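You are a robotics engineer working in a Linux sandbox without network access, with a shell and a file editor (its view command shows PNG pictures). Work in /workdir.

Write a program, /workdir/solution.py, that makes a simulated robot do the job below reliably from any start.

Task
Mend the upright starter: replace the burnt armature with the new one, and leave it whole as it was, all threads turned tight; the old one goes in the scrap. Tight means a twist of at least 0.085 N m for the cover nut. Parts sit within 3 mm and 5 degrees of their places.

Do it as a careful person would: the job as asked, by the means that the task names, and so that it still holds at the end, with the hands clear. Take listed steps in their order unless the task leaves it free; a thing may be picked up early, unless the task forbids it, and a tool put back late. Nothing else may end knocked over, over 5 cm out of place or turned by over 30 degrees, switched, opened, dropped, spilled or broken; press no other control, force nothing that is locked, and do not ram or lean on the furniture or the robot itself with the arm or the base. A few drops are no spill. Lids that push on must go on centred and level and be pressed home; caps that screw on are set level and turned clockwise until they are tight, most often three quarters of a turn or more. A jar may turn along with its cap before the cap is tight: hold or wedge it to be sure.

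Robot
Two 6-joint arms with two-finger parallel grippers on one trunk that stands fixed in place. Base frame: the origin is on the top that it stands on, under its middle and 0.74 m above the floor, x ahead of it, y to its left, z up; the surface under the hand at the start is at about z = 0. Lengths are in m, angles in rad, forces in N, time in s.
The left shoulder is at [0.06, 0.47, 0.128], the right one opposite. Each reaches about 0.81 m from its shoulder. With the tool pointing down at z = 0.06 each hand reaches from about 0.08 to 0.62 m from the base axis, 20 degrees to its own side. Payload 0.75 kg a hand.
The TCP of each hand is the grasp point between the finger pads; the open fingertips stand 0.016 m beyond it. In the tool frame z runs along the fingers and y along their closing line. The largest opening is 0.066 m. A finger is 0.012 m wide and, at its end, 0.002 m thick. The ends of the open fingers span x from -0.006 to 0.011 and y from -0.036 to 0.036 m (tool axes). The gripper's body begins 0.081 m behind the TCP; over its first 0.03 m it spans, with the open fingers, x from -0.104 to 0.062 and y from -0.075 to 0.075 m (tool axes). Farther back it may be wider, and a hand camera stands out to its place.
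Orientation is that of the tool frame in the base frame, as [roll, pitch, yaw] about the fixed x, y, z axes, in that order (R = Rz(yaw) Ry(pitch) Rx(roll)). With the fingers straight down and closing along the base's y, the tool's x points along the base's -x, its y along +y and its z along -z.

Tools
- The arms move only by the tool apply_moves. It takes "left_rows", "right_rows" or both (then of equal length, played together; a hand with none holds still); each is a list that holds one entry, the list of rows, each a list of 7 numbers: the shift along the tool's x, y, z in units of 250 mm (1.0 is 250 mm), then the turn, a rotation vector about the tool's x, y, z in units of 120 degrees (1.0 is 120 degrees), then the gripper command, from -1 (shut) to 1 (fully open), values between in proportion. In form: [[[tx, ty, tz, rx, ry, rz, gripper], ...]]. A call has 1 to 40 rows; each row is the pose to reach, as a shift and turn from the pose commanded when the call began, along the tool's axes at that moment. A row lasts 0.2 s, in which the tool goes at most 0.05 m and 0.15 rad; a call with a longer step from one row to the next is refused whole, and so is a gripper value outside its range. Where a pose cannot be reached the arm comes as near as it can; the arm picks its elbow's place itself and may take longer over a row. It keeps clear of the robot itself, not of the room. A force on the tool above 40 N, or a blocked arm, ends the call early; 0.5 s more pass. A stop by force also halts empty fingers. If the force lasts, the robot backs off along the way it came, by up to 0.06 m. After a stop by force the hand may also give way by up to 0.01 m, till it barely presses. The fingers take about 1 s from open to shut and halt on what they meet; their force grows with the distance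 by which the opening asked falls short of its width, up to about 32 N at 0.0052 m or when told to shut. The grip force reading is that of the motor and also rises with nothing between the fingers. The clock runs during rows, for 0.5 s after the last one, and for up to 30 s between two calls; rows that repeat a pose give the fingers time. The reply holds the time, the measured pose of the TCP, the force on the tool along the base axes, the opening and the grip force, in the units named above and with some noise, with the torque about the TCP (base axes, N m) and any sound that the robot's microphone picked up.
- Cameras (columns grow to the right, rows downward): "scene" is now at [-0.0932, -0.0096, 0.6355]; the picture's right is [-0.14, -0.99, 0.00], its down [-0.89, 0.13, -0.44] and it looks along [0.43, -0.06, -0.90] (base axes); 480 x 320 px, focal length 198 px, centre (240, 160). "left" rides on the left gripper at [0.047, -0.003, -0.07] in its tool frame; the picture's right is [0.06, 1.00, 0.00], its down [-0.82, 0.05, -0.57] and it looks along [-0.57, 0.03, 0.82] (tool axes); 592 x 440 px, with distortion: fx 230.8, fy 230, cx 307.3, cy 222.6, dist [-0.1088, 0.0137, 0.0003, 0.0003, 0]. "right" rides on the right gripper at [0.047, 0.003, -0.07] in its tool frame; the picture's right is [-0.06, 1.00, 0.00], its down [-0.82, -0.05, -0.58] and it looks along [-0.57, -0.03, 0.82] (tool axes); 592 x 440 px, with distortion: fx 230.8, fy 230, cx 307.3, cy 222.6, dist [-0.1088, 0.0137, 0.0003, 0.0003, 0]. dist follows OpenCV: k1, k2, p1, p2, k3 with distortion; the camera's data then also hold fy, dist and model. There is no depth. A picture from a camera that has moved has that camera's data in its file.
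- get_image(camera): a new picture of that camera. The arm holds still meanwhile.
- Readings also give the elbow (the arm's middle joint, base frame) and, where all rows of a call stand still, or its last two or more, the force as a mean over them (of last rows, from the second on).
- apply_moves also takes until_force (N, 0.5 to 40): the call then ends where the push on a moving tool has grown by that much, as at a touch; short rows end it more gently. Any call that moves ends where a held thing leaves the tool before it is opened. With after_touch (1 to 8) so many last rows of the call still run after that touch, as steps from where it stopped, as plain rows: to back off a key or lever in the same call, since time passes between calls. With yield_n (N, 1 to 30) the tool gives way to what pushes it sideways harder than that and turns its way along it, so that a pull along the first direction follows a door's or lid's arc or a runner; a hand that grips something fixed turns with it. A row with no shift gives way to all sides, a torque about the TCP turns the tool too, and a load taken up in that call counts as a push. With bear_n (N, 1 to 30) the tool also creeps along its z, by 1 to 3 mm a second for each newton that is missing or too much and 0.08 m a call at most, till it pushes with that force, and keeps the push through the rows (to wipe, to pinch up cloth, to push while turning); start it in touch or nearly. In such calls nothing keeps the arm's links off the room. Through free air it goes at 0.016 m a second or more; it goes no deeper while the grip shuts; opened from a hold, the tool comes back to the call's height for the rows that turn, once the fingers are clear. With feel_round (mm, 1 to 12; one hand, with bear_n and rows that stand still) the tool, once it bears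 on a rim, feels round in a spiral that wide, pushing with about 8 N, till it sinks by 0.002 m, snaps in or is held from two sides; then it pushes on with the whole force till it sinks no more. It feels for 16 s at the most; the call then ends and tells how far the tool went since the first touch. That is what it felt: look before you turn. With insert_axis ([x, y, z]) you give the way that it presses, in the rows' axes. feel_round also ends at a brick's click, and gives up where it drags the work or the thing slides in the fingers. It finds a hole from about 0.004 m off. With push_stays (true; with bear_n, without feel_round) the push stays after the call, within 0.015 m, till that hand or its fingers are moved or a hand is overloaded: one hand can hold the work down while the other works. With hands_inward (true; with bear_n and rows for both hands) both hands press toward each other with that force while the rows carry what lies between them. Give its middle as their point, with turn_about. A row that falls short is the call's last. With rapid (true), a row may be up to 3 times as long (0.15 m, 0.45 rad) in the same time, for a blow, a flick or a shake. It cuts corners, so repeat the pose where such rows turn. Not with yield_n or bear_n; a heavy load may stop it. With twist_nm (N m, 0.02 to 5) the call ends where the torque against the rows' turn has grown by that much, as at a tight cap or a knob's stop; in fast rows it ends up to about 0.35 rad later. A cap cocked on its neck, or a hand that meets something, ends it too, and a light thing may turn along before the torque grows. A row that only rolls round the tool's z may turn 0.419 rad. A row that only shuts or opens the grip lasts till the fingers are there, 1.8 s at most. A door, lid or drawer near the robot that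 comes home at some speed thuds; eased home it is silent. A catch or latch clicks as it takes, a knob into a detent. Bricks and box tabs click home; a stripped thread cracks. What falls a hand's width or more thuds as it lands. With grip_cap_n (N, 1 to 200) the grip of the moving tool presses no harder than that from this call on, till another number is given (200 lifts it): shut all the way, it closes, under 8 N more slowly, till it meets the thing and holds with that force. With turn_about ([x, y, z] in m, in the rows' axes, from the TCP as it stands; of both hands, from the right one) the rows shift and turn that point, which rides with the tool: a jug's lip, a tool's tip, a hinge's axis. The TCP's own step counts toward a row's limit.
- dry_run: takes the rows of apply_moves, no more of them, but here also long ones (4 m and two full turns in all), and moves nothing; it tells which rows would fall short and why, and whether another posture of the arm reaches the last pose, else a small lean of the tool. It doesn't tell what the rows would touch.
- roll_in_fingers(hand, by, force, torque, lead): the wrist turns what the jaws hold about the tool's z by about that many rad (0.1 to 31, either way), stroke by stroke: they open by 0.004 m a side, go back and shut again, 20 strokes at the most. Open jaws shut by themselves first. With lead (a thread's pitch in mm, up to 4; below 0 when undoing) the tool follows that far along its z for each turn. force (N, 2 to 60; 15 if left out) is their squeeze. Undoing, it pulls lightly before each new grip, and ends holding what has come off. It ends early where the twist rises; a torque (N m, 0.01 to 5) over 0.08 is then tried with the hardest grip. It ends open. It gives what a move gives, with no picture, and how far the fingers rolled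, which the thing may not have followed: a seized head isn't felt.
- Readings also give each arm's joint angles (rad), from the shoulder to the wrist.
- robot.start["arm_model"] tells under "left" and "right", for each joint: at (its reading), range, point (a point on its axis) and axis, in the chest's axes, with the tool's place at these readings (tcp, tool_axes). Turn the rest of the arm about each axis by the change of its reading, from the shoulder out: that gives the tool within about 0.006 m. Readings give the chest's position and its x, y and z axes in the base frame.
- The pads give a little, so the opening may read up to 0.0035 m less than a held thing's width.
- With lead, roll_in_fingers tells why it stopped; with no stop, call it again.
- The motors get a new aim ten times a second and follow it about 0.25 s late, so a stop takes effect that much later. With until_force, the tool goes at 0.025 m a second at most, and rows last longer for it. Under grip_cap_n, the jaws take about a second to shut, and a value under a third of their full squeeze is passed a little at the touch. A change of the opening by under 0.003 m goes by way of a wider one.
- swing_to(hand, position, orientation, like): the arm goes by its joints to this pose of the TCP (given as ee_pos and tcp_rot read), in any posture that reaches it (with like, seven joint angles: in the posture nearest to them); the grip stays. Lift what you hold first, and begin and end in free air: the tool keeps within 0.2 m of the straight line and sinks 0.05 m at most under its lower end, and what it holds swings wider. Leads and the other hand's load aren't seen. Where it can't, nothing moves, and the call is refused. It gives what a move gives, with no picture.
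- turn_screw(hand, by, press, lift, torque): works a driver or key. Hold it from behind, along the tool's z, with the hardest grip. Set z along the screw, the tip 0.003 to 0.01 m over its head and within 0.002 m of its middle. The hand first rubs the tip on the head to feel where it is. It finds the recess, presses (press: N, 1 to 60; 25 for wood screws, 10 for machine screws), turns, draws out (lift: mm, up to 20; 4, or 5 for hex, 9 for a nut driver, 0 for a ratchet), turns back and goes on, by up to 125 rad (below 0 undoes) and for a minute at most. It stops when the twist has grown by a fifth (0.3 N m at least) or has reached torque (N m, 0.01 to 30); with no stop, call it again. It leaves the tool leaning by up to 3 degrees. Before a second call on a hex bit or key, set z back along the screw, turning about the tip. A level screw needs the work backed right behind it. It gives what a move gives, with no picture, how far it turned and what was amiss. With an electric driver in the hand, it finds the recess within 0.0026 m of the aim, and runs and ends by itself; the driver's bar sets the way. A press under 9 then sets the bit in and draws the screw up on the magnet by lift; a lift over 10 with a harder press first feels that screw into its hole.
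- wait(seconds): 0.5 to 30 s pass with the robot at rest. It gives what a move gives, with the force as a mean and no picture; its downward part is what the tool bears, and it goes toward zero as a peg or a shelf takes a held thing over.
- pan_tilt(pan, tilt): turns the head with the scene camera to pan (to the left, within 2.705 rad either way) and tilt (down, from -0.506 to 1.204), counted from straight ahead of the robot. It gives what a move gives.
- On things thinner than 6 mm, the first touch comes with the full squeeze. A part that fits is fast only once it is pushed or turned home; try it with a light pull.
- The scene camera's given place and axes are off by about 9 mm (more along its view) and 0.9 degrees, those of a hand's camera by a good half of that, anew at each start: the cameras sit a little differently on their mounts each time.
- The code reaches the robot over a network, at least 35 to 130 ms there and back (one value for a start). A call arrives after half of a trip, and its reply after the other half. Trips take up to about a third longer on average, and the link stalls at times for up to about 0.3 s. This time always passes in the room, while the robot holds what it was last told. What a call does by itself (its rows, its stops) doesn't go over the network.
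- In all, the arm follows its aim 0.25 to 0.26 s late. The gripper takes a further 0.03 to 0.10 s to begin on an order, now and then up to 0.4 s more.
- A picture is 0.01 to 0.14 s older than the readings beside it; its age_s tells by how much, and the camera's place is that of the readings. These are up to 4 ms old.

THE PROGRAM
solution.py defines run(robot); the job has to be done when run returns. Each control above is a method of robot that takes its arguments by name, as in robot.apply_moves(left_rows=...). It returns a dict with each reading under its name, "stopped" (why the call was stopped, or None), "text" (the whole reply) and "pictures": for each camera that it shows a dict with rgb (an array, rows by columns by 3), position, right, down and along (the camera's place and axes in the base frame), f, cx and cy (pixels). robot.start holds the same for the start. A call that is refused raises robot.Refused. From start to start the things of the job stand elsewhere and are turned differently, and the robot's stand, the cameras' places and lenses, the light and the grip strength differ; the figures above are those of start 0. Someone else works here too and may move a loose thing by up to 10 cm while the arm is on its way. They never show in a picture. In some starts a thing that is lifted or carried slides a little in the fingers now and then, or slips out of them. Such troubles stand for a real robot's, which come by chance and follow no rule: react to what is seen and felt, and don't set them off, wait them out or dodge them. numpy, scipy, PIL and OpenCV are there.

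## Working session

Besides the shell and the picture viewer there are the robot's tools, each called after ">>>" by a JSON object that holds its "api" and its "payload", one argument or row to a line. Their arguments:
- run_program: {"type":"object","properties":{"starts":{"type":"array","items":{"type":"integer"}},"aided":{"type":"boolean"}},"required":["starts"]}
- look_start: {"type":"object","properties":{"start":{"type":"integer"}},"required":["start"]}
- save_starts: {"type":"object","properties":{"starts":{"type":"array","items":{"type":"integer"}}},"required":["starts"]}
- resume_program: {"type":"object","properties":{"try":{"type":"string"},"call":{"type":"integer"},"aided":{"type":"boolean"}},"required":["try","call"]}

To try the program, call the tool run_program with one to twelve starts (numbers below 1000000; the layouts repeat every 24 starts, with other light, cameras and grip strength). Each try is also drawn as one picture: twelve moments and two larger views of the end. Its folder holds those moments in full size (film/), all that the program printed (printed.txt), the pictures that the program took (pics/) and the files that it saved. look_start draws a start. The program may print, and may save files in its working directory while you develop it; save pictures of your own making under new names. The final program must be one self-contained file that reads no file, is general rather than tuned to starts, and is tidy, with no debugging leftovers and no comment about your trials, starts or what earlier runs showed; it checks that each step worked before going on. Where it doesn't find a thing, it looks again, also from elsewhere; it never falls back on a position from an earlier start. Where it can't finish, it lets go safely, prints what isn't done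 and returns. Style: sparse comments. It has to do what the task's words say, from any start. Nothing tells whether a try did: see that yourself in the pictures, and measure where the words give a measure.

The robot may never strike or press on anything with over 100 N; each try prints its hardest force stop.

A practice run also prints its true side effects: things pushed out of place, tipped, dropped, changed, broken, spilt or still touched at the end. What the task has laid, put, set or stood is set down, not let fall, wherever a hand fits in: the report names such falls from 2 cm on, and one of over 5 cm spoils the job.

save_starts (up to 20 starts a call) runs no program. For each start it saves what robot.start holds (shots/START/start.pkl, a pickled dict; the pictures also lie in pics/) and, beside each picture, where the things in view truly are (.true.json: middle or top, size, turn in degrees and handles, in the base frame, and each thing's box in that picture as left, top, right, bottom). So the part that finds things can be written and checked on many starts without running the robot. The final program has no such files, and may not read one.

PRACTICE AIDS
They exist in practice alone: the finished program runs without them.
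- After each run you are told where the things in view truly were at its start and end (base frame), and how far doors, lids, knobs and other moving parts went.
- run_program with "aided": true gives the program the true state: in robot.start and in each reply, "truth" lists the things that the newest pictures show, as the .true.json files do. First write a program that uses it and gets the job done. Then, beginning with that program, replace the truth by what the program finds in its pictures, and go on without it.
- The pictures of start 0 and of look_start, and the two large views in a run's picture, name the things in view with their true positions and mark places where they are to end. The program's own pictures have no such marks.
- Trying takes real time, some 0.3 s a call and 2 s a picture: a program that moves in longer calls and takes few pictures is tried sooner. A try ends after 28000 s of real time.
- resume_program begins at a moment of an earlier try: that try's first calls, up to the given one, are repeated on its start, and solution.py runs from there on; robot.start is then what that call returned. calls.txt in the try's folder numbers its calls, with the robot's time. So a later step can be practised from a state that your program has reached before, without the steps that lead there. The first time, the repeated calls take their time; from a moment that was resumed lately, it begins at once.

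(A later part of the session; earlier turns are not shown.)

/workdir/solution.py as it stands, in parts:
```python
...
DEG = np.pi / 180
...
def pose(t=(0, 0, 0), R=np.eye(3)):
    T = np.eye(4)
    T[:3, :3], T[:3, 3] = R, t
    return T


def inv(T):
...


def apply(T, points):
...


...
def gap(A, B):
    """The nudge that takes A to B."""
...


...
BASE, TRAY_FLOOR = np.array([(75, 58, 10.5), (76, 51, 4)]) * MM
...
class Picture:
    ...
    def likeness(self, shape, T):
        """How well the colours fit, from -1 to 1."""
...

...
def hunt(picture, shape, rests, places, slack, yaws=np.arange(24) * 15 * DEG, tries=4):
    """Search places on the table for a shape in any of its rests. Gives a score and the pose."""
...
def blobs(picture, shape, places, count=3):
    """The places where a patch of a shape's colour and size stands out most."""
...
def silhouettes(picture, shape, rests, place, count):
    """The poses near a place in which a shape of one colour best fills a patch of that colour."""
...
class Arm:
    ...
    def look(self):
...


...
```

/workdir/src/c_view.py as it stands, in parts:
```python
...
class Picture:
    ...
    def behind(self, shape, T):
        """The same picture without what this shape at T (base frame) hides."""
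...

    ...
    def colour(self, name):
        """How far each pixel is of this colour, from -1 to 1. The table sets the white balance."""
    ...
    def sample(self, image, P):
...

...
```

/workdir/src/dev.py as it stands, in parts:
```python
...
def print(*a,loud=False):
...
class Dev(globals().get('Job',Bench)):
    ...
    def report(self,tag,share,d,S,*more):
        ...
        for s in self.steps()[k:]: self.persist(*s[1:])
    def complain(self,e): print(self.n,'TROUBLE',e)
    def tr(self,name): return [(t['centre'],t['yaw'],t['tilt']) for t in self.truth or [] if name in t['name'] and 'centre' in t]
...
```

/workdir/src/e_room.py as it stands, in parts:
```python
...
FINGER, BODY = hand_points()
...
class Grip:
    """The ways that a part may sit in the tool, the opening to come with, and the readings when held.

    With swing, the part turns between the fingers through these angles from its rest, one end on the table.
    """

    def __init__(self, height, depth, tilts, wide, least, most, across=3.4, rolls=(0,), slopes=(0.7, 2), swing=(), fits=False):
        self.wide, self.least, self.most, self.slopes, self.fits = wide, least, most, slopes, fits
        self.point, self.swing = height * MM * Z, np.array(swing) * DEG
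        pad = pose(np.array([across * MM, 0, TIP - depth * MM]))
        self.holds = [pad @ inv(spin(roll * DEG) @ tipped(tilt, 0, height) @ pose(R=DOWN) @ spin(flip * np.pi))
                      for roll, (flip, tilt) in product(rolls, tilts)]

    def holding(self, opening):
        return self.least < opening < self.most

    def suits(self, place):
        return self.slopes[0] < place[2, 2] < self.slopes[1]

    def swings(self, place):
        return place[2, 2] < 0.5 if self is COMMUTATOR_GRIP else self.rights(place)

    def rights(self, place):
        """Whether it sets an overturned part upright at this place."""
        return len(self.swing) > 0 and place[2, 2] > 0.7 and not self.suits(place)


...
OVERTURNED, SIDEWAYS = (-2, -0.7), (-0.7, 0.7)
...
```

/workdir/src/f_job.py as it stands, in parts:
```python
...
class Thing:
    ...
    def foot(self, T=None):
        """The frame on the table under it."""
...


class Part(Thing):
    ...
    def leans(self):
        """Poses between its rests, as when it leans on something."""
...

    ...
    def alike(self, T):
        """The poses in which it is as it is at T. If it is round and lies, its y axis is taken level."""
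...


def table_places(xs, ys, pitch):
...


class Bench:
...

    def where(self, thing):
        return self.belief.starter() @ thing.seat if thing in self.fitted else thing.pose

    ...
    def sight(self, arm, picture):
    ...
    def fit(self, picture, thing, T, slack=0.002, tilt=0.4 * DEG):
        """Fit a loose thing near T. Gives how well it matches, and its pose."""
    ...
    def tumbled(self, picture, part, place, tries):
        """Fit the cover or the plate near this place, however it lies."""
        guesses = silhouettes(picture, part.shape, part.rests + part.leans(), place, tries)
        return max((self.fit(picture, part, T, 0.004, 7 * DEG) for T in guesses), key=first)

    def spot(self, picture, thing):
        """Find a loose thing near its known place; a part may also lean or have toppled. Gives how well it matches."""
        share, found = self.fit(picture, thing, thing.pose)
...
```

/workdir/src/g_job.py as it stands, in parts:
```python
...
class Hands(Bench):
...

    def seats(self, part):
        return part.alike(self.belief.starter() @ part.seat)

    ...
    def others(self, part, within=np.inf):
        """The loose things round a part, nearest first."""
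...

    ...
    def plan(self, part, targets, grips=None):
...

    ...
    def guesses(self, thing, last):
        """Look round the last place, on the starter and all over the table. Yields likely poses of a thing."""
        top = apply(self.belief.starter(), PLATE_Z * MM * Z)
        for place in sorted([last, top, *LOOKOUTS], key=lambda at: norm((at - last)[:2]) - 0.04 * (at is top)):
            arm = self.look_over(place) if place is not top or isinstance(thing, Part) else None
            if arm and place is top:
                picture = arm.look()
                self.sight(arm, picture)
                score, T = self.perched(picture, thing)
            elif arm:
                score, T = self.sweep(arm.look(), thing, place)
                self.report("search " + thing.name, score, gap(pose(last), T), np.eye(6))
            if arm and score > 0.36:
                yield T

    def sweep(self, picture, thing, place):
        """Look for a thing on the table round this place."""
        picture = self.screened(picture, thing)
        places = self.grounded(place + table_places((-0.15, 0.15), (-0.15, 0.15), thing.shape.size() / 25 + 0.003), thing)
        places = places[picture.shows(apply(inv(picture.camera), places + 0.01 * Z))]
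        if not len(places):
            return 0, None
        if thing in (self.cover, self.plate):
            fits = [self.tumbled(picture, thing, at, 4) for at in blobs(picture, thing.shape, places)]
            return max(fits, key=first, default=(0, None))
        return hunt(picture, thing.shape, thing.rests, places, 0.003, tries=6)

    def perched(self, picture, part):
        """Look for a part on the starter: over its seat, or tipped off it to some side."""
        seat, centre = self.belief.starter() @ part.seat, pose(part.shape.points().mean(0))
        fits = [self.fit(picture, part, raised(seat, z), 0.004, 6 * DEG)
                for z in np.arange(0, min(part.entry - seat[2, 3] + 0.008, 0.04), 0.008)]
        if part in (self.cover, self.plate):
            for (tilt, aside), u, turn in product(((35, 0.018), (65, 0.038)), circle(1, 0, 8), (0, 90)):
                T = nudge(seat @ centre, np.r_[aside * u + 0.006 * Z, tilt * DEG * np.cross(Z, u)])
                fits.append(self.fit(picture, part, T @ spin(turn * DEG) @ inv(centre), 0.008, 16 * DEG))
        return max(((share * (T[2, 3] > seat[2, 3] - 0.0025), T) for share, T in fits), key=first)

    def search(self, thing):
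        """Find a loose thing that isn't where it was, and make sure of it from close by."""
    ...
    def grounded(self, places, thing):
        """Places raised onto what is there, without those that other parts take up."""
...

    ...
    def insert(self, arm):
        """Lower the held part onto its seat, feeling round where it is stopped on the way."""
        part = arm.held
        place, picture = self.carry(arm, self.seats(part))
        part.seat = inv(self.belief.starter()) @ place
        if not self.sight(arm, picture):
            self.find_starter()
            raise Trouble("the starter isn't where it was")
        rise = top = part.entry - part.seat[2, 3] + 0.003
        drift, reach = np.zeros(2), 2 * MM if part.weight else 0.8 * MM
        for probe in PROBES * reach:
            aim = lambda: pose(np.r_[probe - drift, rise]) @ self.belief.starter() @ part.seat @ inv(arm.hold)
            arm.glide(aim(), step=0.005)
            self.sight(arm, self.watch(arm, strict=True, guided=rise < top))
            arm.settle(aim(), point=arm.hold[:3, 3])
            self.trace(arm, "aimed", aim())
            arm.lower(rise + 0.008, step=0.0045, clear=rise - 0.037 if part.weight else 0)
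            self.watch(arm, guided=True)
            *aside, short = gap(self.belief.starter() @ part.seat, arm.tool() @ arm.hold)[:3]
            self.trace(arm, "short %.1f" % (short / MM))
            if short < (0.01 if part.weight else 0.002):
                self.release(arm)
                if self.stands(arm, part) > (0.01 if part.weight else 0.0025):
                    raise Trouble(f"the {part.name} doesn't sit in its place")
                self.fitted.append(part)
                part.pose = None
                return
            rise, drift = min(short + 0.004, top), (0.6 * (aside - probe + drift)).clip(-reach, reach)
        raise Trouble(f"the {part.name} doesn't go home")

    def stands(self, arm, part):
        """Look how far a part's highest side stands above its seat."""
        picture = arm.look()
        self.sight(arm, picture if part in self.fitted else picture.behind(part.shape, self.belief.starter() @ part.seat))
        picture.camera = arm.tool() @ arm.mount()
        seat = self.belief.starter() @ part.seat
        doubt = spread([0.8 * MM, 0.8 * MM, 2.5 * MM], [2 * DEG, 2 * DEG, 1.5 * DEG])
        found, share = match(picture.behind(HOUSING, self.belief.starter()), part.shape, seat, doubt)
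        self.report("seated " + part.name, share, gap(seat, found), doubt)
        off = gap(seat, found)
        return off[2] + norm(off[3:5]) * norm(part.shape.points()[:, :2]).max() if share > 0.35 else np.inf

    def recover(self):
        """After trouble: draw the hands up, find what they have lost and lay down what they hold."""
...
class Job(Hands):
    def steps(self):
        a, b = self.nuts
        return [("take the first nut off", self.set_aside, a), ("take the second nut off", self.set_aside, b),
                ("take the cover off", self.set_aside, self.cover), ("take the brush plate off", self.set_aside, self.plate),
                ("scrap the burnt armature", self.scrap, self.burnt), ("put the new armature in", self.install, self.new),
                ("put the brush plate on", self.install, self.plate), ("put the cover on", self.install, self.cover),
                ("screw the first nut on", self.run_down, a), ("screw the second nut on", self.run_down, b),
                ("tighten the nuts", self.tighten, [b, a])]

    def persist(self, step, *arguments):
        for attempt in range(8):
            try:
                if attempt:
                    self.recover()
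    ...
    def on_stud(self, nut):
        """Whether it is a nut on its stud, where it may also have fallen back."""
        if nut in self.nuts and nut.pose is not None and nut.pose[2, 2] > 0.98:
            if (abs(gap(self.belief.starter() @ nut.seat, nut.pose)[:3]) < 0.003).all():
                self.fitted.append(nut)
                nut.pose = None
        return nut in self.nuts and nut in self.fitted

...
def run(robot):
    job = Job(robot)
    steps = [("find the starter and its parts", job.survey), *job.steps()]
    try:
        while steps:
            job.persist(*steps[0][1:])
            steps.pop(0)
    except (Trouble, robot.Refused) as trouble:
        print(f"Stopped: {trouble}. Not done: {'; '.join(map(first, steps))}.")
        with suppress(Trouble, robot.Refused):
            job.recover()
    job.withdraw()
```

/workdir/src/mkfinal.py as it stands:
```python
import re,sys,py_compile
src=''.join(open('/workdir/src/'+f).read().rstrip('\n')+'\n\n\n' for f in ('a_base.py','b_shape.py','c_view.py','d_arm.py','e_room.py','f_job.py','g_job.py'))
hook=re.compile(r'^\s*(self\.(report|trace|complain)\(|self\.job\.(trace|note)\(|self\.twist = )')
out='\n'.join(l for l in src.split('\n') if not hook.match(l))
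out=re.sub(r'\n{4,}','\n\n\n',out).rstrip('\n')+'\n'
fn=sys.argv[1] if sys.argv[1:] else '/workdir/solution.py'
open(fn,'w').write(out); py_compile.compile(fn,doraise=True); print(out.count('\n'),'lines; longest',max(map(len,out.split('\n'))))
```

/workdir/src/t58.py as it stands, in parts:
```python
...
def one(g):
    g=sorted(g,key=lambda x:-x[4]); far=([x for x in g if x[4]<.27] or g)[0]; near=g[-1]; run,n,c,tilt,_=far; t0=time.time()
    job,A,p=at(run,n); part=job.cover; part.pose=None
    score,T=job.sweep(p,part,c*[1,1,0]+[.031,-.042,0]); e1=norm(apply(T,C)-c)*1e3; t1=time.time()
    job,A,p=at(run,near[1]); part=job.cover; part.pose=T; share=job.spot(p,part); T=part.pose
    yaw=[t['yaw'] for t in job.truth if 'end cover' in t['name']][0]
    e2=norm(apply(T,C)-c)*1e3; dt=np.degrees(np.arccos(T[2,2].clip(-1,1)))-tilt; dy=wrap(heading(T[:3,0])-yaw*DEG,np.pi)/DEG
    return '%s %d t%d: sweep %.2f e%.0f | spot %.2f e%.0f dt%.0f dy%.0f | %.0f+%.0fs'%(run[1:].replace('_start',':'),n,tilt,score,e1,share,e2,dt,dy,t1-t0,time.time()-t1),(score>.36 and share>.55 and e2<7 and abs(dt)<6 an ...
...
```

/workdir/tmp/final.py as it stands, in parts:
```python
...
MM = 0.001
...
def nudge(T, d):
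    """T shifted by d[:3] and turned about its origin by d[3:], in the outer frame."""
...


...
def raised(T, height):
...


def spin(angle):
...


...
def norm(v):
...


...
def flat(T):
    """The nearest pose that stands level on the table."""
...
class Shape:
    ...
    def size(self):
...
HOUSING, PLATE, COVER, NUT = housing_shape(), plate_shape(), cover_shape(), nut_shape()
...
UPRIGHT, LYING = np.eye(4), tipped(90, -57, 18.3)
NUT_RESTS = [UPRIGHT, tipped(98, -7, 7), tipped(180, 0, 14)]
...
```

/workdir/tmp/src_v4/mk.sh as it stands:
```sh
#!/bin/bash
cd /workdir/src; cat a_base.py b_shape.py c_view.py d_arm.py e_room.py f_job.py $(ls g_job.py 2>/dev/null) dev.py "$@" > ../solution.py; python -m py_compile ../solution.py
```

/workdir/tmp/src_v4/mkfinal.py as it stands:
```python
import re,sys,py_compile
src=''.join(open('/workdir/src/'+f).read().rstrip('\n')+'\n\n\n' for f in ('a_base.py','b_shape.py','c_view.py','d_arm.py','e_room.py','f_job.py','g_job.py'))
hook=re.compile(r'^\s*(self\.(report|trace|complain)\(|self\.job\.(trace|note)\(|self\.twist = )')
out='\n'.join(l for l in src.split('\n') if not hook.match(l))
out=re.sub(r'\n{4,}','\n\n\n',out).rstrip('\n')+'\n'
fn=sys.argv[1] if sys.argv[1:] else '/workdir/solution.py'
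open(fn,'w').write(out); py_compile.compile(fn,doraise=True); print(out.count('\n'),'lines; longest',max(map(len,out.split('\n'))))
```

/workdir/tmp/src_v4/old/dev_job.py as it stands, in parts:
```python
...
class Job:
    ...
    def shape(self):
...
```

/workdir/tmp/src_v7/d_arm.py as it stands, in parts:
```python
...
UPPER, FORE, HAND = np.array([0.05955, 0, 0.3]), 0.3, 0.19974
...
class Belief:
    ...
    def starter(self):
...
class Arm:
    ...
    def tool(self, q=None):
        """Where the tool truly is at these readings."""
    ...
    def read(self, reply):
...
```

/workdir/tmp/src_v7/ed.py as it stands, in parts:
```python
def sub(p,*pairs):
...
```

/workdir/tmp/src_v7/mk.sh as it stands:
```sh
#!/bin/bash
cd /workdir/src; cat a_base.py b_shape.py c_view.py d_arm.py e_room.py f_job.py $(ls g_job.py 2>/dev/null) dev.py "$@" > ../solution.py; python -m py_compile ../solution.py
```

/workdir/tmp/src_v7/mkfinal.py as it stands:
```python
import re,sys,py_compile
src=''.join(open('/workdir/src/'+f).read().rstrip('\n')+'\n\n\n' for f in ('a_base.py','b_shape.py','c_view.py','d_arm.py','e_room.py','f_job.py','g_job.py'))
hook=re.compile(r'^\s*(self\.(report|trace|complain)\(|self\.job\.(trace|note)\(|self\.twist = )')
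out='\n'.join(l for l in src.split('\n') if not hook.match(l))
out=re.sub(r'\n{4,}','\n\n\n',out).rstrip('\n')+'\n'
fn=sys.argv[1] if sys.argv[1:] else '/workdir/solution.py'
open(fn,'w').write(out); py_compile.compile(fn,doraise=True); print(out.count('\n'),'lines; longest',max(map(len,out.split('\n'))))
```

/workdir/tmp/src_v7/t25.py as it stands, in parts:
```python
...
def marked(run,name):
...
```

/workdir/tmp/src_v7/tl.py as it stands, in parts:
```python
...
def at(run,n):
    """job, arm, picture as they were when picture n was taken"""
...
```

View /workdir/tmp/a.png

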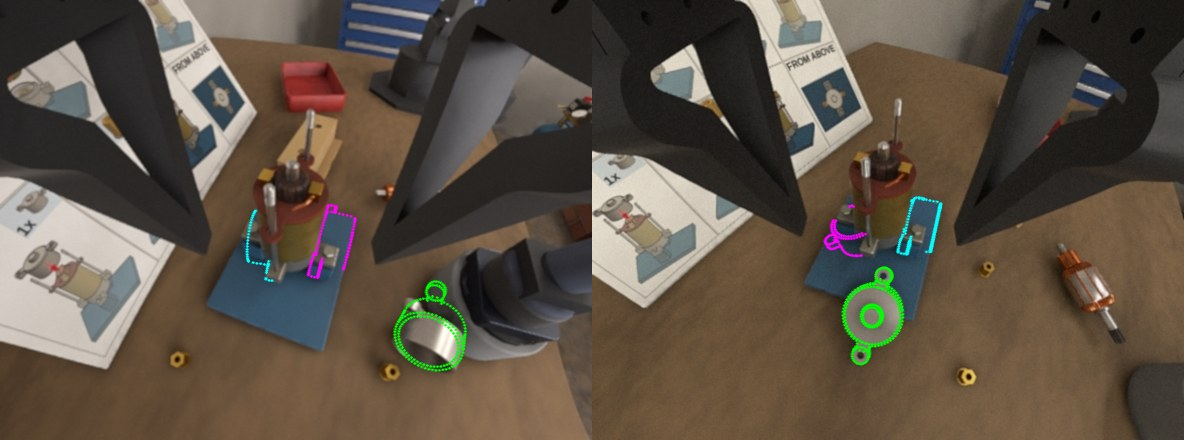

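```bash
cd /workdir/src; python - <<'E'
from ed import sub
sub('f_job.py','''        guesses = silhouettes(picture, part.shape, part.rests + part.leans(), place, tries)
        return max((self.fit(picture, part, T, 0.004, 7 * DEG) for T in guesses), key=first)
''','''        guesses = silhouettes(picture, part.shape, part.rests + part.leans(), place, tries)
        fits = [self.fit(picture, part, T, 0.004, 7 * DEG) for T in guesses]
        filled = lambda T: min(picture.likeness(part.shape, inv(picture.camera) @ T) / 0.6, 1)
        return max(((share * filled(T), T) for share, T in fits), key=first)
''')
sub('g_job.py','''            if arm and place is top:
                picture = arm.look()
                self.sight(arm, picture)
                score, T = self.perched(picture, thing)
            elif arm:
                score, T = self.sweep(arm.look(), thing, place)
                self.report("search " + thing.name, score, gap(pose(last), T), np.eye(6))
            if arm and score > 0.36:
                yield T
''','''            if arm:
                fits = [self.perched(arm, thing)] if place is top else self.sweep(arm.look(), thing, place)
                self.complain("search %s %s" % (thing.name, [(round(float(s), 2), T[:3, 3].round(2).tolist()) for s, T in fits]), 0)
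                yield from (T for score, T in sorted(fits, key=first, reverse=True) if score > 0.36)
''','''        if not len(places):
            return 0, None
        if thing in (self.cover, self.plate):
            fits = [self.tumbled(picture, thing, at, 4) for at in blobs(picture, thing.shape, places)]
            return max(fits, key=first, default=(0, None))
        return hunt(picture, thing.shape, thing.rests, places, 0.003, tries=6)
''','''        if not len(places):
            return []
        if thing in (self.cover, self.plate):
            return [self.tumbled(picture, thing, at, 4) for at in blobs(picture, thing.shape, places)]
        return [hunt(picture, thing.shape, thing.rests, places, 0.003, tries=6)]
''','''    def perched(self, picture, part):
        """Look for a part on the starter: over its seat, or tipped off it to some side."""
''','''    def perched(self, arm, part):
        """Look for a part on the starter: over its seat, or tipped off it to some side."""
        picture = arm.look()
        self.sight(arm, picture)
''')
sub('dev.py',"def complain(self,e): print(self.n,'TROUBLE',e)","def complain(self,e,bad=1): print(self.n,'TROUBLE' if bad else '',e)")
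E
sed -i 's/score,T=job.sweep(p,part,c\*\[1,1,0\]+\[.031,-.042,0\])/score,T=max(job.sweep(p,part,c*[1,1,0]+[.031,-.042,0]),key=first)/' t58.py
./mk.sh e8.py; python - <<'E'
from tl import *
import solution; solution.LOUD=False
from builtins import print
for run,n,k in (('028_start48',190,2),('028_start52',244,2),('028_start54',526,2)):
    job,A,p=at(run,n); job.cover.pose=None; s,T=job.perched(A,job.cover); tr=[t for t in job.truth if 'end cover' in t['name']][0]
    print(run,round(s,2),apply(T,[0,0,.017]).round(3).tolist(),tr['centre'],round(np.degrees(np.arccos(T[2,2]))),tr['tilt'])
E
python st2.py 029_start55:279:2:0.26:-0.04:7 029_start53:520:-1:0:0:7 028_start49:343:2:0.33:0.08:7 029_start50:322:2:0.31:0.02:7; ./mk.sh state.py e12.py
```

```text
028_start48 0.69 [0.193, 0.154, 0.147] [0.197, 0.152, 0.147] 42 42
028_start52 0.67 [0.34, -0.058, 0.136] [0.336, -0.058, 0.136] 66 66
028_start54 0.66 [0.327, 0.07, 0.129] [0.331, 0.068, 0.128] 41 41
[567.6, 1298.5, 716.6, 684.3]
```

>>> {"api": "resume_program", "payload": {
  "try": "029_start55",
  "call": 279,
  "aided": true
}}

```text
start 55: the program ran to its end; ended at 716 s after 55 calls; force stops 0; side effects: none; picture: runs/030_start55/film.png
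truly, at the start (base frame, m): starter housing middle [0.345, -0.008, 0.079], turned -79.0 degrees; starter can middle [0.345, -0.008, 0.086], turned -79.0 degrees; new armature middle [0.169, 0.087, 0.018], turned -149.0 degrees; brush plate middle [0.345, -0.008, 0.118], turned -79.0 degrees; starter end cover middle [0.345, -0.008, 0.134], turned -79.0 degrees; cover nut middle [0.338, 0.026, 0.152], turned -79.0 degrees; cover nut middle [0.352, -0.043, 0.152], turned -79.0 degrees; scrap top [0.35, -0.311, 0.004], turned -121.0 degrees; armature block middle [0.217, -0.112, 0.02], turned -94.0 degrees; scrap tray middle [0.35, -0.311, 0.018], turned -121.0 degrees; starter leaflet middle [0.598, 0.047, 0.133], turned -97.0 degrees; steel plate middle [0.273, 0.385, 0.021], turned -94.0 degrees; pressure plate middle [0.413, 0.385, 0.032], turned -80.0 degrees
truly, at the end (base frame, m): starter housing middle [0.345, -0.008, 0.079], turned -79.0 degrees; starter can middle [0.345, -0.008, 0.086], turned -79.0 degrees; new armature middle [0.169, 0.087, 0.018], turned -149.0 degrees; brush plate middle [0.345, -0.008, 0.118], turned -79.0 degrees; starter end cover middle [0.344, -0.008, 0.134], turned 101.0 degrees; cover nut middle [0.441, 0.115, 0.007], turned -151.0 degrees; cover nut middle [0.401, -0.141, 0.007], turned 119.0 degrees; scrap top [0.35, -0.311, 0.004], turned -121.0 degrees; steel plate middle [0.273, 0.385, 0.021], turned -94.0 degrees; pressure plate middle [0.413, 0.385, 0.032], turned -80.0 degrees; steel plate middle [0.273, 0.525, 0.021], turned -83.0 degrees; ribbed plate rest middle [0.343, 0.455, 0.01], turned -90.0 degrees; steel plate middle [0.413, 0.525, 0.021], turned -78.0 degrees; scrap tray middle [0.35, -0.311, 0.018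], turned -121.0 degrees; clutch basket middle [0.278, 0.71, 0.048], turned -90.0 degrees
DONE
```

>>> {"api": "resume_program", "payload": {
  "try": "029_start53",
  "call": 520,
  "aided": true
}}

```text
start 53: the program ran to its end; ended at 1494 s after 73 calls; force stops 0; side effects: st cap was dropped, not set down; picture: runs/031_start53/film.png
truly, at the start (base frame, m): starter housing middle [0.2, 0.008, 0.079], turned -91.0 degrees; starter can middle [0.2, 0.008, 0.086], turned -91.0 degrees; new armature middle [0.07, -0.127, 0.018], turned 109.0 degrees; brush plate middle [0.2, 0.008, 0.118], turned -91.0 degrees; starter end cover middle [0.2, 0.008, 0.134], turned -91.0 degrees; cover nut middle [0.201, 0.043, 0.152], turned -91.0 degrees; cover nut middle [0.2, -0.027, 0.152], turned -91.0 degrees; scrap top [0.28, -0.367, 0.004], turned -66.0 degrees; steel plate middle [0.363, 0.475, 0.021], turned -78.0 degrees; pressure plate middle [0.363, 0.335, 0.032], turned -80.0 degrees; scrap tray middle [0.28, -0.367, 0.018], turned -66.0 degrees; ribbed plate rest middle [0.293, 0.405, 0.01], turned -90.0 degrees; armature block middle [0.226, -0.16, 0.02], turned -95.0 degrees; steel plate middle [0.223, 0.475, 0.021], turned -83.0 degrees; clutch leaflet middle [0.579, 0.66, 0.133], turned -90.0 degrees; spring and bolt board middle [0.382, 0.66, 0.013], turned -90.0 degrees
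truly, at the end (base frame, m): starter housing middle [0.2, 0.008, 0.079], turned -91.0 degrees; starter can middle [0.201, 0.007, 0.086], turned -91.0 degrees; new armature middle [0.07, -0.127, 0.018], turned 109.0 degrees; brush plate middle [0.201, 0.007, 0.118], turned -91.0 degrees; starter end cover middle [0.201, 0.007, 0.134], turned 89.0 degrees; cover nut middle [0.077, 0.081, 0.007], turned 89.0 degrees; cover nut middle [0.118, -0.198, 0.007], turned 119.0 degrees; scrap top [0.28, -0.367, 0.004], turned -66.0 degrees; steel plate middle [0.363, 0.475, 0.021], turned -78.0 degrees; pressure plate middle [0.363, 0.335, 0.032], turned -80.0 degrees; steel plate middle [0.223, 0.475, 0.021], turned -83.0 degrees; ribbed plate rest middle [0.293, 0.405, 0.01], turned -90.0 degrees; scrap tray middle [0.28, -0.367, 0.018], turned -66.0 degrees; steel plate middle [0.223, 0.335, 0.021], turned -94.0 degrees; clutch basket middle [0.228, 0.66, 0.048], turned -90.0 degrees; spring and bolt board middle [0.382, 0.66, 0.013], turned -90.0 degrees
DONE
```

>>> {"api": "resume_program", "payload": {
  "try": "028_start49",
  "call": 343,
  "aided": true
}}

```text
start 49: the program ran to its end; ended at 823 s after 52 calls; force stops 0; side effects: none; picture: runs/032_start49/film.png
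truly, at the start (base frame, m): starter housing middle [0.34, -0.01, 0.079], turned -75.0 degrees; starter can middle [0.34, -0.01, 0.086], turned -75.0 degrees; new armature middle [0.137, -0.053, 0.018], turned 46.0 degrees; brush plate middle [0.34, -0.01, 0.118], turned -75.0 degrees; starter end cover middle [0.34, -0.01, 0.134], turned -75.0 degrees; cover nut middle [0.331, 0.024, 0.152], turned -75.0 degrees; cover nut middle [0.349, -0.044, 0.152], turned -75.0 degrees; scrap top [0.246, -0.384, 0.004], turned -78.0 degrees; armature block middle [0.22, -0.192, 0.02], turned -107.0 degrees; starter leaflet middle [0.593, -0.009, 0.133], turned -92.0 degrees; scrap tray middle [0.246, -0.384, 0.018], turned -78.0 degrees; steel plate middle [0.273, 0.385, 0.021], turned -94.0 degrees; pressure plate middle [0.413, 0.385, 0.032], turned -80.0 degrees
truly, at the end (base frame, m): starter housing middle [0.34, -0.01, 0.079], turned -75.0 degrees; starter can middle [0.34, -0.01, 0.086], turned -75.0 degrees; new armature middle [0.097, -0.14, 0.018], turned 60.0 degrees; brush plate middle [0.34, -0.01, 0.118], turned -75.0 degrees; starter end cover middle [0.34, -0.011, 0.134], turned -75.0 degrees; cover nut middle [0.218, -0.042, 0.007], turned 30.0 degrees; scrap top [0.246, -0.384, 0.004], turned -78.0 degrees; steel plate middle [0.273, 0.385, 0.021], turned -94.0 degrees; pressure plate middle [0.413, 0.385, 0.032], turned -80.0 degrees; steel plate middle [0.273, 0.525, 0.021], turned -83.0 degrees; ribbed plate rest middle [0.343, 0.455, 0.01], turned -90.0 degrees; steel plate middle [0.413, 0.525, 0.021], turned -78.0 degrees; scrap tray middle [0.246, -0.384, 0.018], turned -78.0 degrees; clutch basket middle [0.278, 0.71, 0.048], turned -90.0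 degrees; armature block middle [0.22, -0.192, 0.02], turned -107.0 degrees
DONE
```

>>> {"api": "resume_program", "payload": {
  "try": "029_start50",
  "call": 322,
  "aided": true
}}

```text
start 50: the program ran to its end; ended at 965 s after 93 calls; force stops 0; side effects: none; picture: runs/033_start50/film.png
truly, at the start (base frame, m): starter housing middle [0.313, 0.008, 0.079], turned -101.0 degrees; starter can middle [0.313, 0.008, 0.086], turned -101.0 degrees; new armature middle [0.144, -0.057, 0.018], turned 138.0 degrees; brush plate middle [0.313, 0.008, 0.118], turned -101.0 degrees; starter end cover middle [0.313, 0.008, 0.134], turned -101.0 degrees; cover nut middle [0.32, 0.042, 0.152], turned -101.0 degrees; cover nut middle [0.307, -0.027, 0.152], turned -101.0 degrees; scrap top [0.139, -0.241, 0.004], turned -79.0 degrees; armature block middle [0.331, -0.171, 0.02], turned -79.0 degrees; scrap tray middle [0.139, -0.241, 0.018], turned -79.0 degrees; starter leaflet middle [0.573, -0.004, 0.133], turned -78.0 degrees; steel plate middle [0.273, 0.385, 0.021], turned -94.0 degrees; pressure plate middle [0.413, 0.385, 0.032], turned -80.0 degrees
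truly, at the end (base frame, m): starter housing middle [0.313, 0.008, 0.079], turned -101.0 degrees; starter can middle [0.313, 0.009, 0.086], turned -101.0 degrees; new armature middle [0.11, -0.043, 0.018], turned -27.0 degrees; brush plate middle [0.313, 0.008, 0.118], turned -101.0 degrees; starter end cover middle [0.313, 0.009, 0.134], turned 79.0 degrees; cover nut middle [0.38, 0.137, 0.007], turned 149.0 degrees; cover nut middle [0.194, 0.031, 0.007], turned 126.0 degrees; scrap top [0.139, -0.241, 0.004], turned -79.0 degrees; steel plate middle [0.273, 0.385, 0.021], turned -94.0 degrees; pressure plate middle [0.413, 0.385, 0.032], turned -80.0 degrees; steel plate middle [0.273, 0.525, 0.021], turned -83.0 degrees; ribbed plate rest middle [0.343, 0.455, 0.01], turned -90.0 degrees; steel plate middle [0.413, 0.525, 0.021], turned -78.0 degrees; clutch basket middle [0.278, 0.71, 0.048], turned -90.0 degrees; armature block middle [0.331, -0.171, 0.02], turned -79.0 degrees
DONE
```

```bash
cd /workdir/src; ps -eo pid,pcpu,etime,cmd --sort=-pcpu | head -4 | cut -c1-120; mkdir -p /workdir/tmp/src_v8 && cp *.py mk.sh /workdir/tmp/src_v8/; for r in 030_start55 031_start53 032_start49 033_start50; do echo $r $(grep -c "TROUBLE" /workdir/runs/$r/out.txt) $(grep -h "TEXT\|TROUBLE\|seated" /workdir/runs/$r/out.txt | cut -c1-70 | tr '\n' '|'); done; python mkfinal.py /workdir/tmp/final.py; awk 'length>120{print FILENAME": "FNR": "length}' /workdir/tmp/final.py | wc -l; python -m pyflakes /workdir/tmp/final.py 2>&1 | head; awk 'length>120{print FNR": "$0}' /workdir/tmp/final.py
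```

```text
  PID %CPU     ELAPSED CMD
11318 50.0       00:00 ps -eo pid,pcpu,etime,cmd --sort=-pcpu
    1  0.4    16:51:18 /process_api --firecracker-init --addr 0.0.0.0:2024 --max-ws-buffer-size 32768 --block-local-conn
030_start55 0 330 seated end cover 0.52 m 1 [-0.49 0.17 -0.38] [-0.51 -1.02 0.17]|
031_start53 0 589 seated end cover 0.57 m 0 [0.5 0.05 -0.13] [0.01 -0.57 -0.07]|
032_start49 0 391 seated end cover 0.56 m 1 [-0.15 -0.53 -0.31] [-0.11 -0.04 -0.17]|
033_start50 0 411 seated end cover 0.64 m 1 [-0.14 0.59 -0.09] [0.1 -0.25 -0.06]|
1941 lines; longest 129
18
python3.13: No module named pyflakes
635:     scores = weights @ picture.sample(picture.colour(shape.patches[0][1]), apply(inv(picture.camera), shifts[:, None] + grid)).T
714:         for j, (axis, link) in enumerate(((up, 0 * Z), (Y, UPPER), (Y, FORE * Z), (up, 0 * Z), (Y, 0 * Z), (up, HAND * Z))):
894:             if abs(miss[2]) > height or norm(miss[:2]) > 2.5 * MM or norm(turn[:2]) > 1.2 * DEG or abs(turn[2]) > 3 * DEG:
986:         points = np.vstack([apply(T, np.vstack([finger, finger * [1, -1, 1], load, BODY])), np.linspace(wrist, elbow, 6)])
1029:     def __init__(self, height, depth, tilts, wide, least, most, across=3.4, rolls=(0,), slopes=(0.7, 2), swing=(), fits=False):
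1065:     Grip(8, 4, both_ways(130, -130, 124, -124, 136, -136), OPEN, 0.047, 0.054, slopes=OVERTURNED, swing=(28, 45, 62, 78)),
1076: CORE_GRIP = Grip(60, 6, both_ways(-90, -75, -105, -60, -120), 0.045, 0.033, 0.039, rolls=(0, 16, -16), slopes=(-0.5, 0.5))
1077: SHAFT_GRIP = Grip(14, 3, both_ways(-90, -110, -130, -75), 0.02, 0.006, 0.011, rolls=(0, 18, -18, 35, -35), slopes=(-0.5, 0.5))
1127:         return [nudge(place, np.r_[(P - Q)[end, :2], P[:, 2].min() - Q[:, 2].min(), turn]) for Q, turn in zip(Qs, turns)]
1248:         for turn, pitch, roll, up in ((0, 0.25, 0, 0.1), (1.3, 0, 0.3, 0.07), (2.6, -0.3, 0, 0.06), (-0.2, 0, -0.3, 0.05),
1324:                 others += [self.fit(picture, thing, hunt(picture, NUT, [rest], places, 0.002, tries=3)[1]) for rest in NUT_RESTS]
1356: PROBES = np.array([(0, 0), (0, 0), (1, 0), (-1, 0), (0, 1), (0, -1), (1.4, 1.4), (-1.4, -1.4), (1.4, -1.4), (-1.4, 1.4)])
1469:         places = self.grounded(place + table_places((-0.15, 0.15), (-0.15, 0.15), thing.shape.size() / 25 + 0.003), thing)
1724:         self.sight(arm, picture if part in self.fitted else picture.behind(part.shape, self.belief.starter() @ part.seat))
1771:                 ("take the cover off", self.set_aside, self.cover), ("take the brush plate off", self.set_aside, self.plate),
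1772:                 ("scrap the burnt armature", self.scrap, self.burnt), ("put the new armature in", self.install, self.new),
1805:         places = lambda: [raised(flat(self.tray.pose), 4 * MM) @ spin(a * DEG) @ LYING for a in (0, 180, 12, -12, 168, 192)]
1808:             if part.pose is not None and (abs(apply(inv(self.tray.pose), part.foot()[:3, 3])) < [0.055, 0.04, 0.012]).all():
```

```bash
cd /workdir/src; python - <<'E'
from ed import sub
sub('c_view.py','''    scores = weights @ picture.sample(picture.colour(shape.patches[0][1]), apply(inv(picture.camera), shifts[:, None] + grid)).T
''','''    probes = apply(inv(picture.camera), shifts[:, None] + grid)
    scores = weights @ picture.sample(picture.colour(shape.patches[0][1]), probes).T
''')
sub('d_arm.py','''        for j, (axis, link) in enumerate(((up, 0 * Z), (Y, UPPER), (Y, FORE * Z), (up, 0 * Z), (Y, 0 * Z), (up, HAND * Z))):
''','''        links = ((up, 0 * Z), (Y, UPPER), (Y, FORE * Z), (up, 0 * Z), (Y, 0 * Z), (up, HAND * Z))
        for j, (axis, link) in enumerate(links):
''','''            if abs(miss[2]) > height or norm(miss[:2]) > 2.5 * MM or norm(turn[:2]) > 1.2 * DEG or abs(turn[2]) > 3 * DEG:
''','''            askew = norm(turn[:2]) > 1.2 * DEG or abs(turn[2]) > 3 * DEG
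            if askew or abs(miss[2]) > height or norm(miss[:2]) > 2.5 * MM:
''')
sub('e_room.py','''        points = np.vstack([apply(T, np.vstack([finger, finger * [1, -1, 1], load, BODY])), np.linspace(wrist, elbow, 6)])
''','''        hand = apply(T, np.vstack([finger, finger * [1, -1, 1], load, BODY]))
        points = np.vstack([hand, np.linspace(wrist, elbow, 6)])
''','''across=3.4, rolls=(0,), slopes=(0.7, 2), swing=(), fits=False):''','''across=3.4, rolls=(0,), slopes=(0.7, 2), swing=(),
                 fits=False):''',
'''OPEN, 0.047, 0.054, slopes=OVERTURNED, swing=(28, 45, 62, 78)),''','''OPEN, 0.047, 0.054, slopes=OVERTURNED,
         swing=(28, 45, 62, 78)),''',
'''0.039, rolls=(0, 16, -16), slopes=(-0.5, 0.5))''','''0.039, rolls=(0, 16, -16),
                 slopes=(-0.5, 0.5))''',
'''rolls=(0, 18, -18, 35, -35), slopes=(-0.5, 0.5))''','''rolls=(0, 18, -18, 35, -35),
                  slopes=(-0.5, 0.5))''',
'''    With swing, the part turns between the fingers through these angles from its rest, one end on the table.
''','''    It suits parts whose axis points up by a share within slopes; with fits, it can also put them on the starter.
    With swing, the part turns between the fingers through these angles from its rest, one end on the table.
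''')
sub('f_job.py','''        return [nudge(place, np.r_[(P - Q)[end, :2], P[:, 2].min() - Q[:, 2].min(), turn]) for Q, turn in zip(Qs, turns)]
''','''        return [nudge(place, np.r_[(P - Q)[end, :2], P[:, 2].min() - Q[:, 2].min(), turn])
                for Q, turn in zip(Qs, turns)]
''','''(2.6, -0.3, 0, 0.06), (-0.2, 0, -0.3, 0.05),
                                      (-1.3,''','''(2.6, -0.3, 0, 0.06),
                                      (-0.2, 0, -0.3, 0.05), (-1.3,''',
'''                others += [self.fit(picture, thing, hunt(picture, NUT, [rest], places, 0.002, tries=3)[1]) for rest in NUT_RESTS]
''','''                for rest in NUT_RESTS:
                    others.append(self.fit(picture, thing, hunt(picture, NUT, [rest], places, 0.002, tries=3)[1]))
''')
sub('g_job.py','''PROBES = np.array([(0, 0), (0, 0), (1, 0), (-1, 0), (0, 1), (0, -1), (1.4, 1.4), (-1.4, -1.4), (1.4, -1.4), (-1.4, 1.4)])''',
'''PROBES = np.array([(0, 0), (0, 0), (1, 0), (-1, 0), (0, 1), (0, -1),
                   (1.4, 1.4), (-1.4, -1.4), (1.4, -1.4), (-1.4, 1.4)])''',
'''        places = self.grounded(place + table_places((-0.15, 0.15), (-0.15, 0.15), thing.shape.size() / 25 + 0.003), thing)
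''','''        pitch = thing.shape.size() / 25 + 0.003
        places = self.grounded(place + table_places((-0.15, 0.15), (-0.15, 0.15), pitch), thing)
''','''        self.sight(arm, picture if part in self.fitted else picture.behind(part.shape, self.belief.starter() @ part.seat))
''','''        self.sight(arm, picture if part in self.fitted else picture.behind(part.shape, self.seat(part)))
''','''    def seats(self, part):
        return part.alike(self.belief.starter() @ part.seat)''','''    def seats(self, part):
        return part.alike(self.seat(part))''',
'''seat, centre = self.belief.starter() @ part.seat, pose(''','''seat, centre = self.seat(part), pose(''',
'''pose(np.r_[probe - drift, rise]) @ self.belief.starter() @ part.seat @ inv(arm.hold)''','''pose(np.r_[probe - drift, rise]) @ self.seat(part) @ inv(arm.hold)''',
'''gap(self.belief.starter() @ part.seat, arm.tool() @ arm.hold)''','''gap(self.seat(part), arm.tool() @ arm.hold)''',
'''        seat = self.belief.starter() @ part.seat
        doubt''','''        seat = self.seat(part)
        doubt''','''gap(self.belief.starter() @ nut.seat, nut.pose)''','''gap(self.seat(nut), nut.pose)''',
'''        return [("take the first nut off", self.set_aside, a), ("take the second nut off", self.set_aside, b),
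                ("take the cover off", self.set_aside, self.cover), ("take the brush plate off", self.set_aside, self.plate),
                ("scrap the burnt armature", self.scrap, self.burnt), ("put the new armature in", self.install, self.new),
                ("put the brush plate on", self.install, self.plate), ("put the cover on", self.install, self.cover),
                ("screw the first nut on", self.run_down, a), ("screw the second nut on", self.run_down, b),
''','''        return [("take the first nut off", self.set_aside, a),
                ("take the second nut off", self.set_aside, b),
                ("take the cover off", self.set_aside, self.cover),
                ("take the brush plate off", self.set_aside, self.plate),
                ("scrap the burnt armature", self.scrap, self.burnt),
                ("put the new armature in", self.install, self.new),
                ("put the brush plate on", self.install, self.plate),
                ("put the cover on", self.install, self.cover),
                ("screw the first nut on", self.run_down, a),
                ("screw the second nut on", self.run_down, b),
''','''        places = lambda: [raised(flat(self.tray.pose), 4 * MM) @ spin(a * DEG) @ LYING for a in (0, 180, 12, -12, 168, 192)]
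        arm = None
        for _ in range(6):
            if part.pose is not None and (abs(apply(inv(self.tray.pose), part.foot()[:3, 3])) < [0.055, 0.04, 0.012]).all():
''','''        places = lambda: [raised(flat(self.tray.pose), TRAY_FLOOR[2]) @ spin(a * DEG) @ LYING
                          for a in (0, 180, 12, -12, 168, 192)]
        inside = lambda: (abs(apply(inv(self.tray.pose), part.foot()[:3, 3])) < [0.055, 0.04, 0.012]).all()
        arm = None
        for _ in range(6):
            if part.pose is not None and inside():
''','''    except (Trouble, robot.Refused) as trouble:
        print(f"Stopped''','''    except Exception as trouble:
        print(f"Stopped''','''        with suppress(Trouble, robot.Refused):
            job.recover()''','''        with suppress(Exception):
            job.recover()''')
sub('f_job.py','''    def where(self, thing):
        return self.belief.starter() @ thing.seat if thing in self.fitted else thing.pose''','''    def seat(self, part):
        return self.belief.starter() @ part.seat

    def where(self, thing):
        return self.seat(thing) if thing in self.fitted else thing.pose''')
E
./mk.sh e8.py; python mkfinal.py /workdir/tmp/final.py; awk 'length>120{print FNR": "$0}' /workdir/tmp/final.py; python - <<'E'
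import ast,re,builtins
src=open('/workdir/tmp/final.py').read(); t=ast.parse(src)
words=lambda n:len(re.findall(r'\b%s\b'%re.escape(n),src))
names=set()
for n in ast.walk(t):
    if isinstance(n,(ast.FunctionDef,ast.ClassDef)): names.add(n.name)
    if isinstance(n,ast.Name) and isinstance(n.ctx,ast.Store): names.add(n.id)
    if isinstance(n,ast.Attribute) and isinstance(n.ctx,ast.Store): names.add(n.attr)
    if isinstance(n,ast.alias): names.add(n.asname or n.name)
print('once:',[n for n in names if words(n)<2])
for f in ast.walk(t):
    if isinstance(f,ast.FunctionDef):
        st={n.id for n in ast.walk(f) if isinstance(n,ast.Name) and isinstance(n.ctx,ast.Store)}|{a.arg for a in f.args.args}
        ld={n.id for n in ast.walk(f) if isinstance(n,ast.Name) and isinstance(n.ctx,ast.Load)}
        if st-ld-{'_','self'}: print(f.name,st-ld-{'_','self'})
allv=names|set(dir(builtins))|{a.arg for n in ast.walk(t) if isinstance(n,ast.arguments) for a in n.args+[x for x in (n.vararg,n.kwarg) if x]}|{n.name for n in ast.walk(t) if isinstance(n,ast.ExceptHandler)}
print('undefined',{n.id for n in ast.walk(t) if isinstance(n,ast.Name)}-allv)
print('attrs',{n.attr for n in ast.walk(t) if isinstance(n,ast.Attribute) and isinstance(n.value,ast.Name) and n.value.id in('self','arm','job','part','thing','picture','grip','room','nut')}-names)
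print([l.strip() for l in src.split('\n') if re.search(r'print\(|open\(|truth|report|trace\(|complain',l)])
E
python - <<'E'
from t25 import marked
from tl import *
import solution; solution.LOUD=False
from builtins import print
out=[]
for d in sorted(glob.glob('/workdir/runs/02[37]*')):
    try: job=marked(os.path.basename(d),'install 5')
    except Exception as e: continue
    p=job.plan(job.new,job.seats(job.new)); solution.KIT_TOP=0; q=job.plan(job.new,job.seats(job.new)); solution.KIT_TOP=.048
    out.append('%s:%s'%(d.split('start')[1],'same' if (p is None)==(q is None) and (p is None or np.allclose(p[2],q[2])) else 'DIFF %s %s'%(p is None,q is None)))
print(*out)
E
```

```text
1964 lines; longest 120
once: []
undefined set()
attrs set()
['for widen in (2 * (np.trace(prior[:3, :3]) > 0.002 ** 2), 6):', 'print(f"Stopped: {trouble}. Not done: {\'; \'.join(map(first, steps))}.")']
100:same 101:same 102:same 103:same 104:same 105:same 106:same 107:same 96:same 97:same 98:same 99:same 108:same 109:same 110:same 111:same 112:same 113:same 114:same 115:same 116:same 117:same 118:same 119:same
```

```bash
cd /workdir/src && python mkfinal.py && cd /workdir && wc -l solution.py && cmp solution.py tmp/final.py && python -c "import ast;ast.parse(open('solution.py').read());print('ok')" && head -60 solution.py
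```

```text
1964 lines; longest 120
1964 solution.py
ok
"""Replace the burnt armature of the upright starter.

Poses are 4x4 matrices in the base frame; shapes are drawn in millimetres.
"""
from contextlib import suppress
from copy import copy
from itertools import islice, product

import cv2
import numpy as np
from scipy.linalg import block_diag
from scipy.spatial.transform import Rotation

MM = 0.001
DEG = np.pi / 180
X, Y, Z = np.eye(3)
DOWN = np.diag([-1.0, 1.0, -1.0])


class Trouble(Exception):
    """A step did not work."""


# ---------------------------------------------------------------- geometry

def rot(v):
    return cv2.Rodrigues(np.array(v, float))[0]


def rotvec(R):
    return Rotation.from_matrix(R).as_rotvec()


def pose(t=(0, 0, 0), R=np.eye(3)):
    T = np.eye(4)
    T[:3, :3], T[:3, 3] = R, t
    return T


def inv(T):
    return pose(-T[:3, :3].T @ T[:3, 3], T[:3, :3].T)


def apply(T, points):
    return np.asarray(points) @ T[:3, :3].T + T[:3, 3]


def nudge(T, d):
    """T shifted by d[:3] and turned about its origin by d[3:], in the outer frame."""
    return pose(T[:3, 3] + d[:3], rot(d[3:]) @ T[:3, :3])


def gap(A, B):
    """The nudge that takes A to B."""
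    return np.r_[B[:3, 3] - A[:3, 3], rotvec(B[:3, :3] @ A[:3, :3].T)]


def raised(T, height):
    return pose(height * Z) @ T
```

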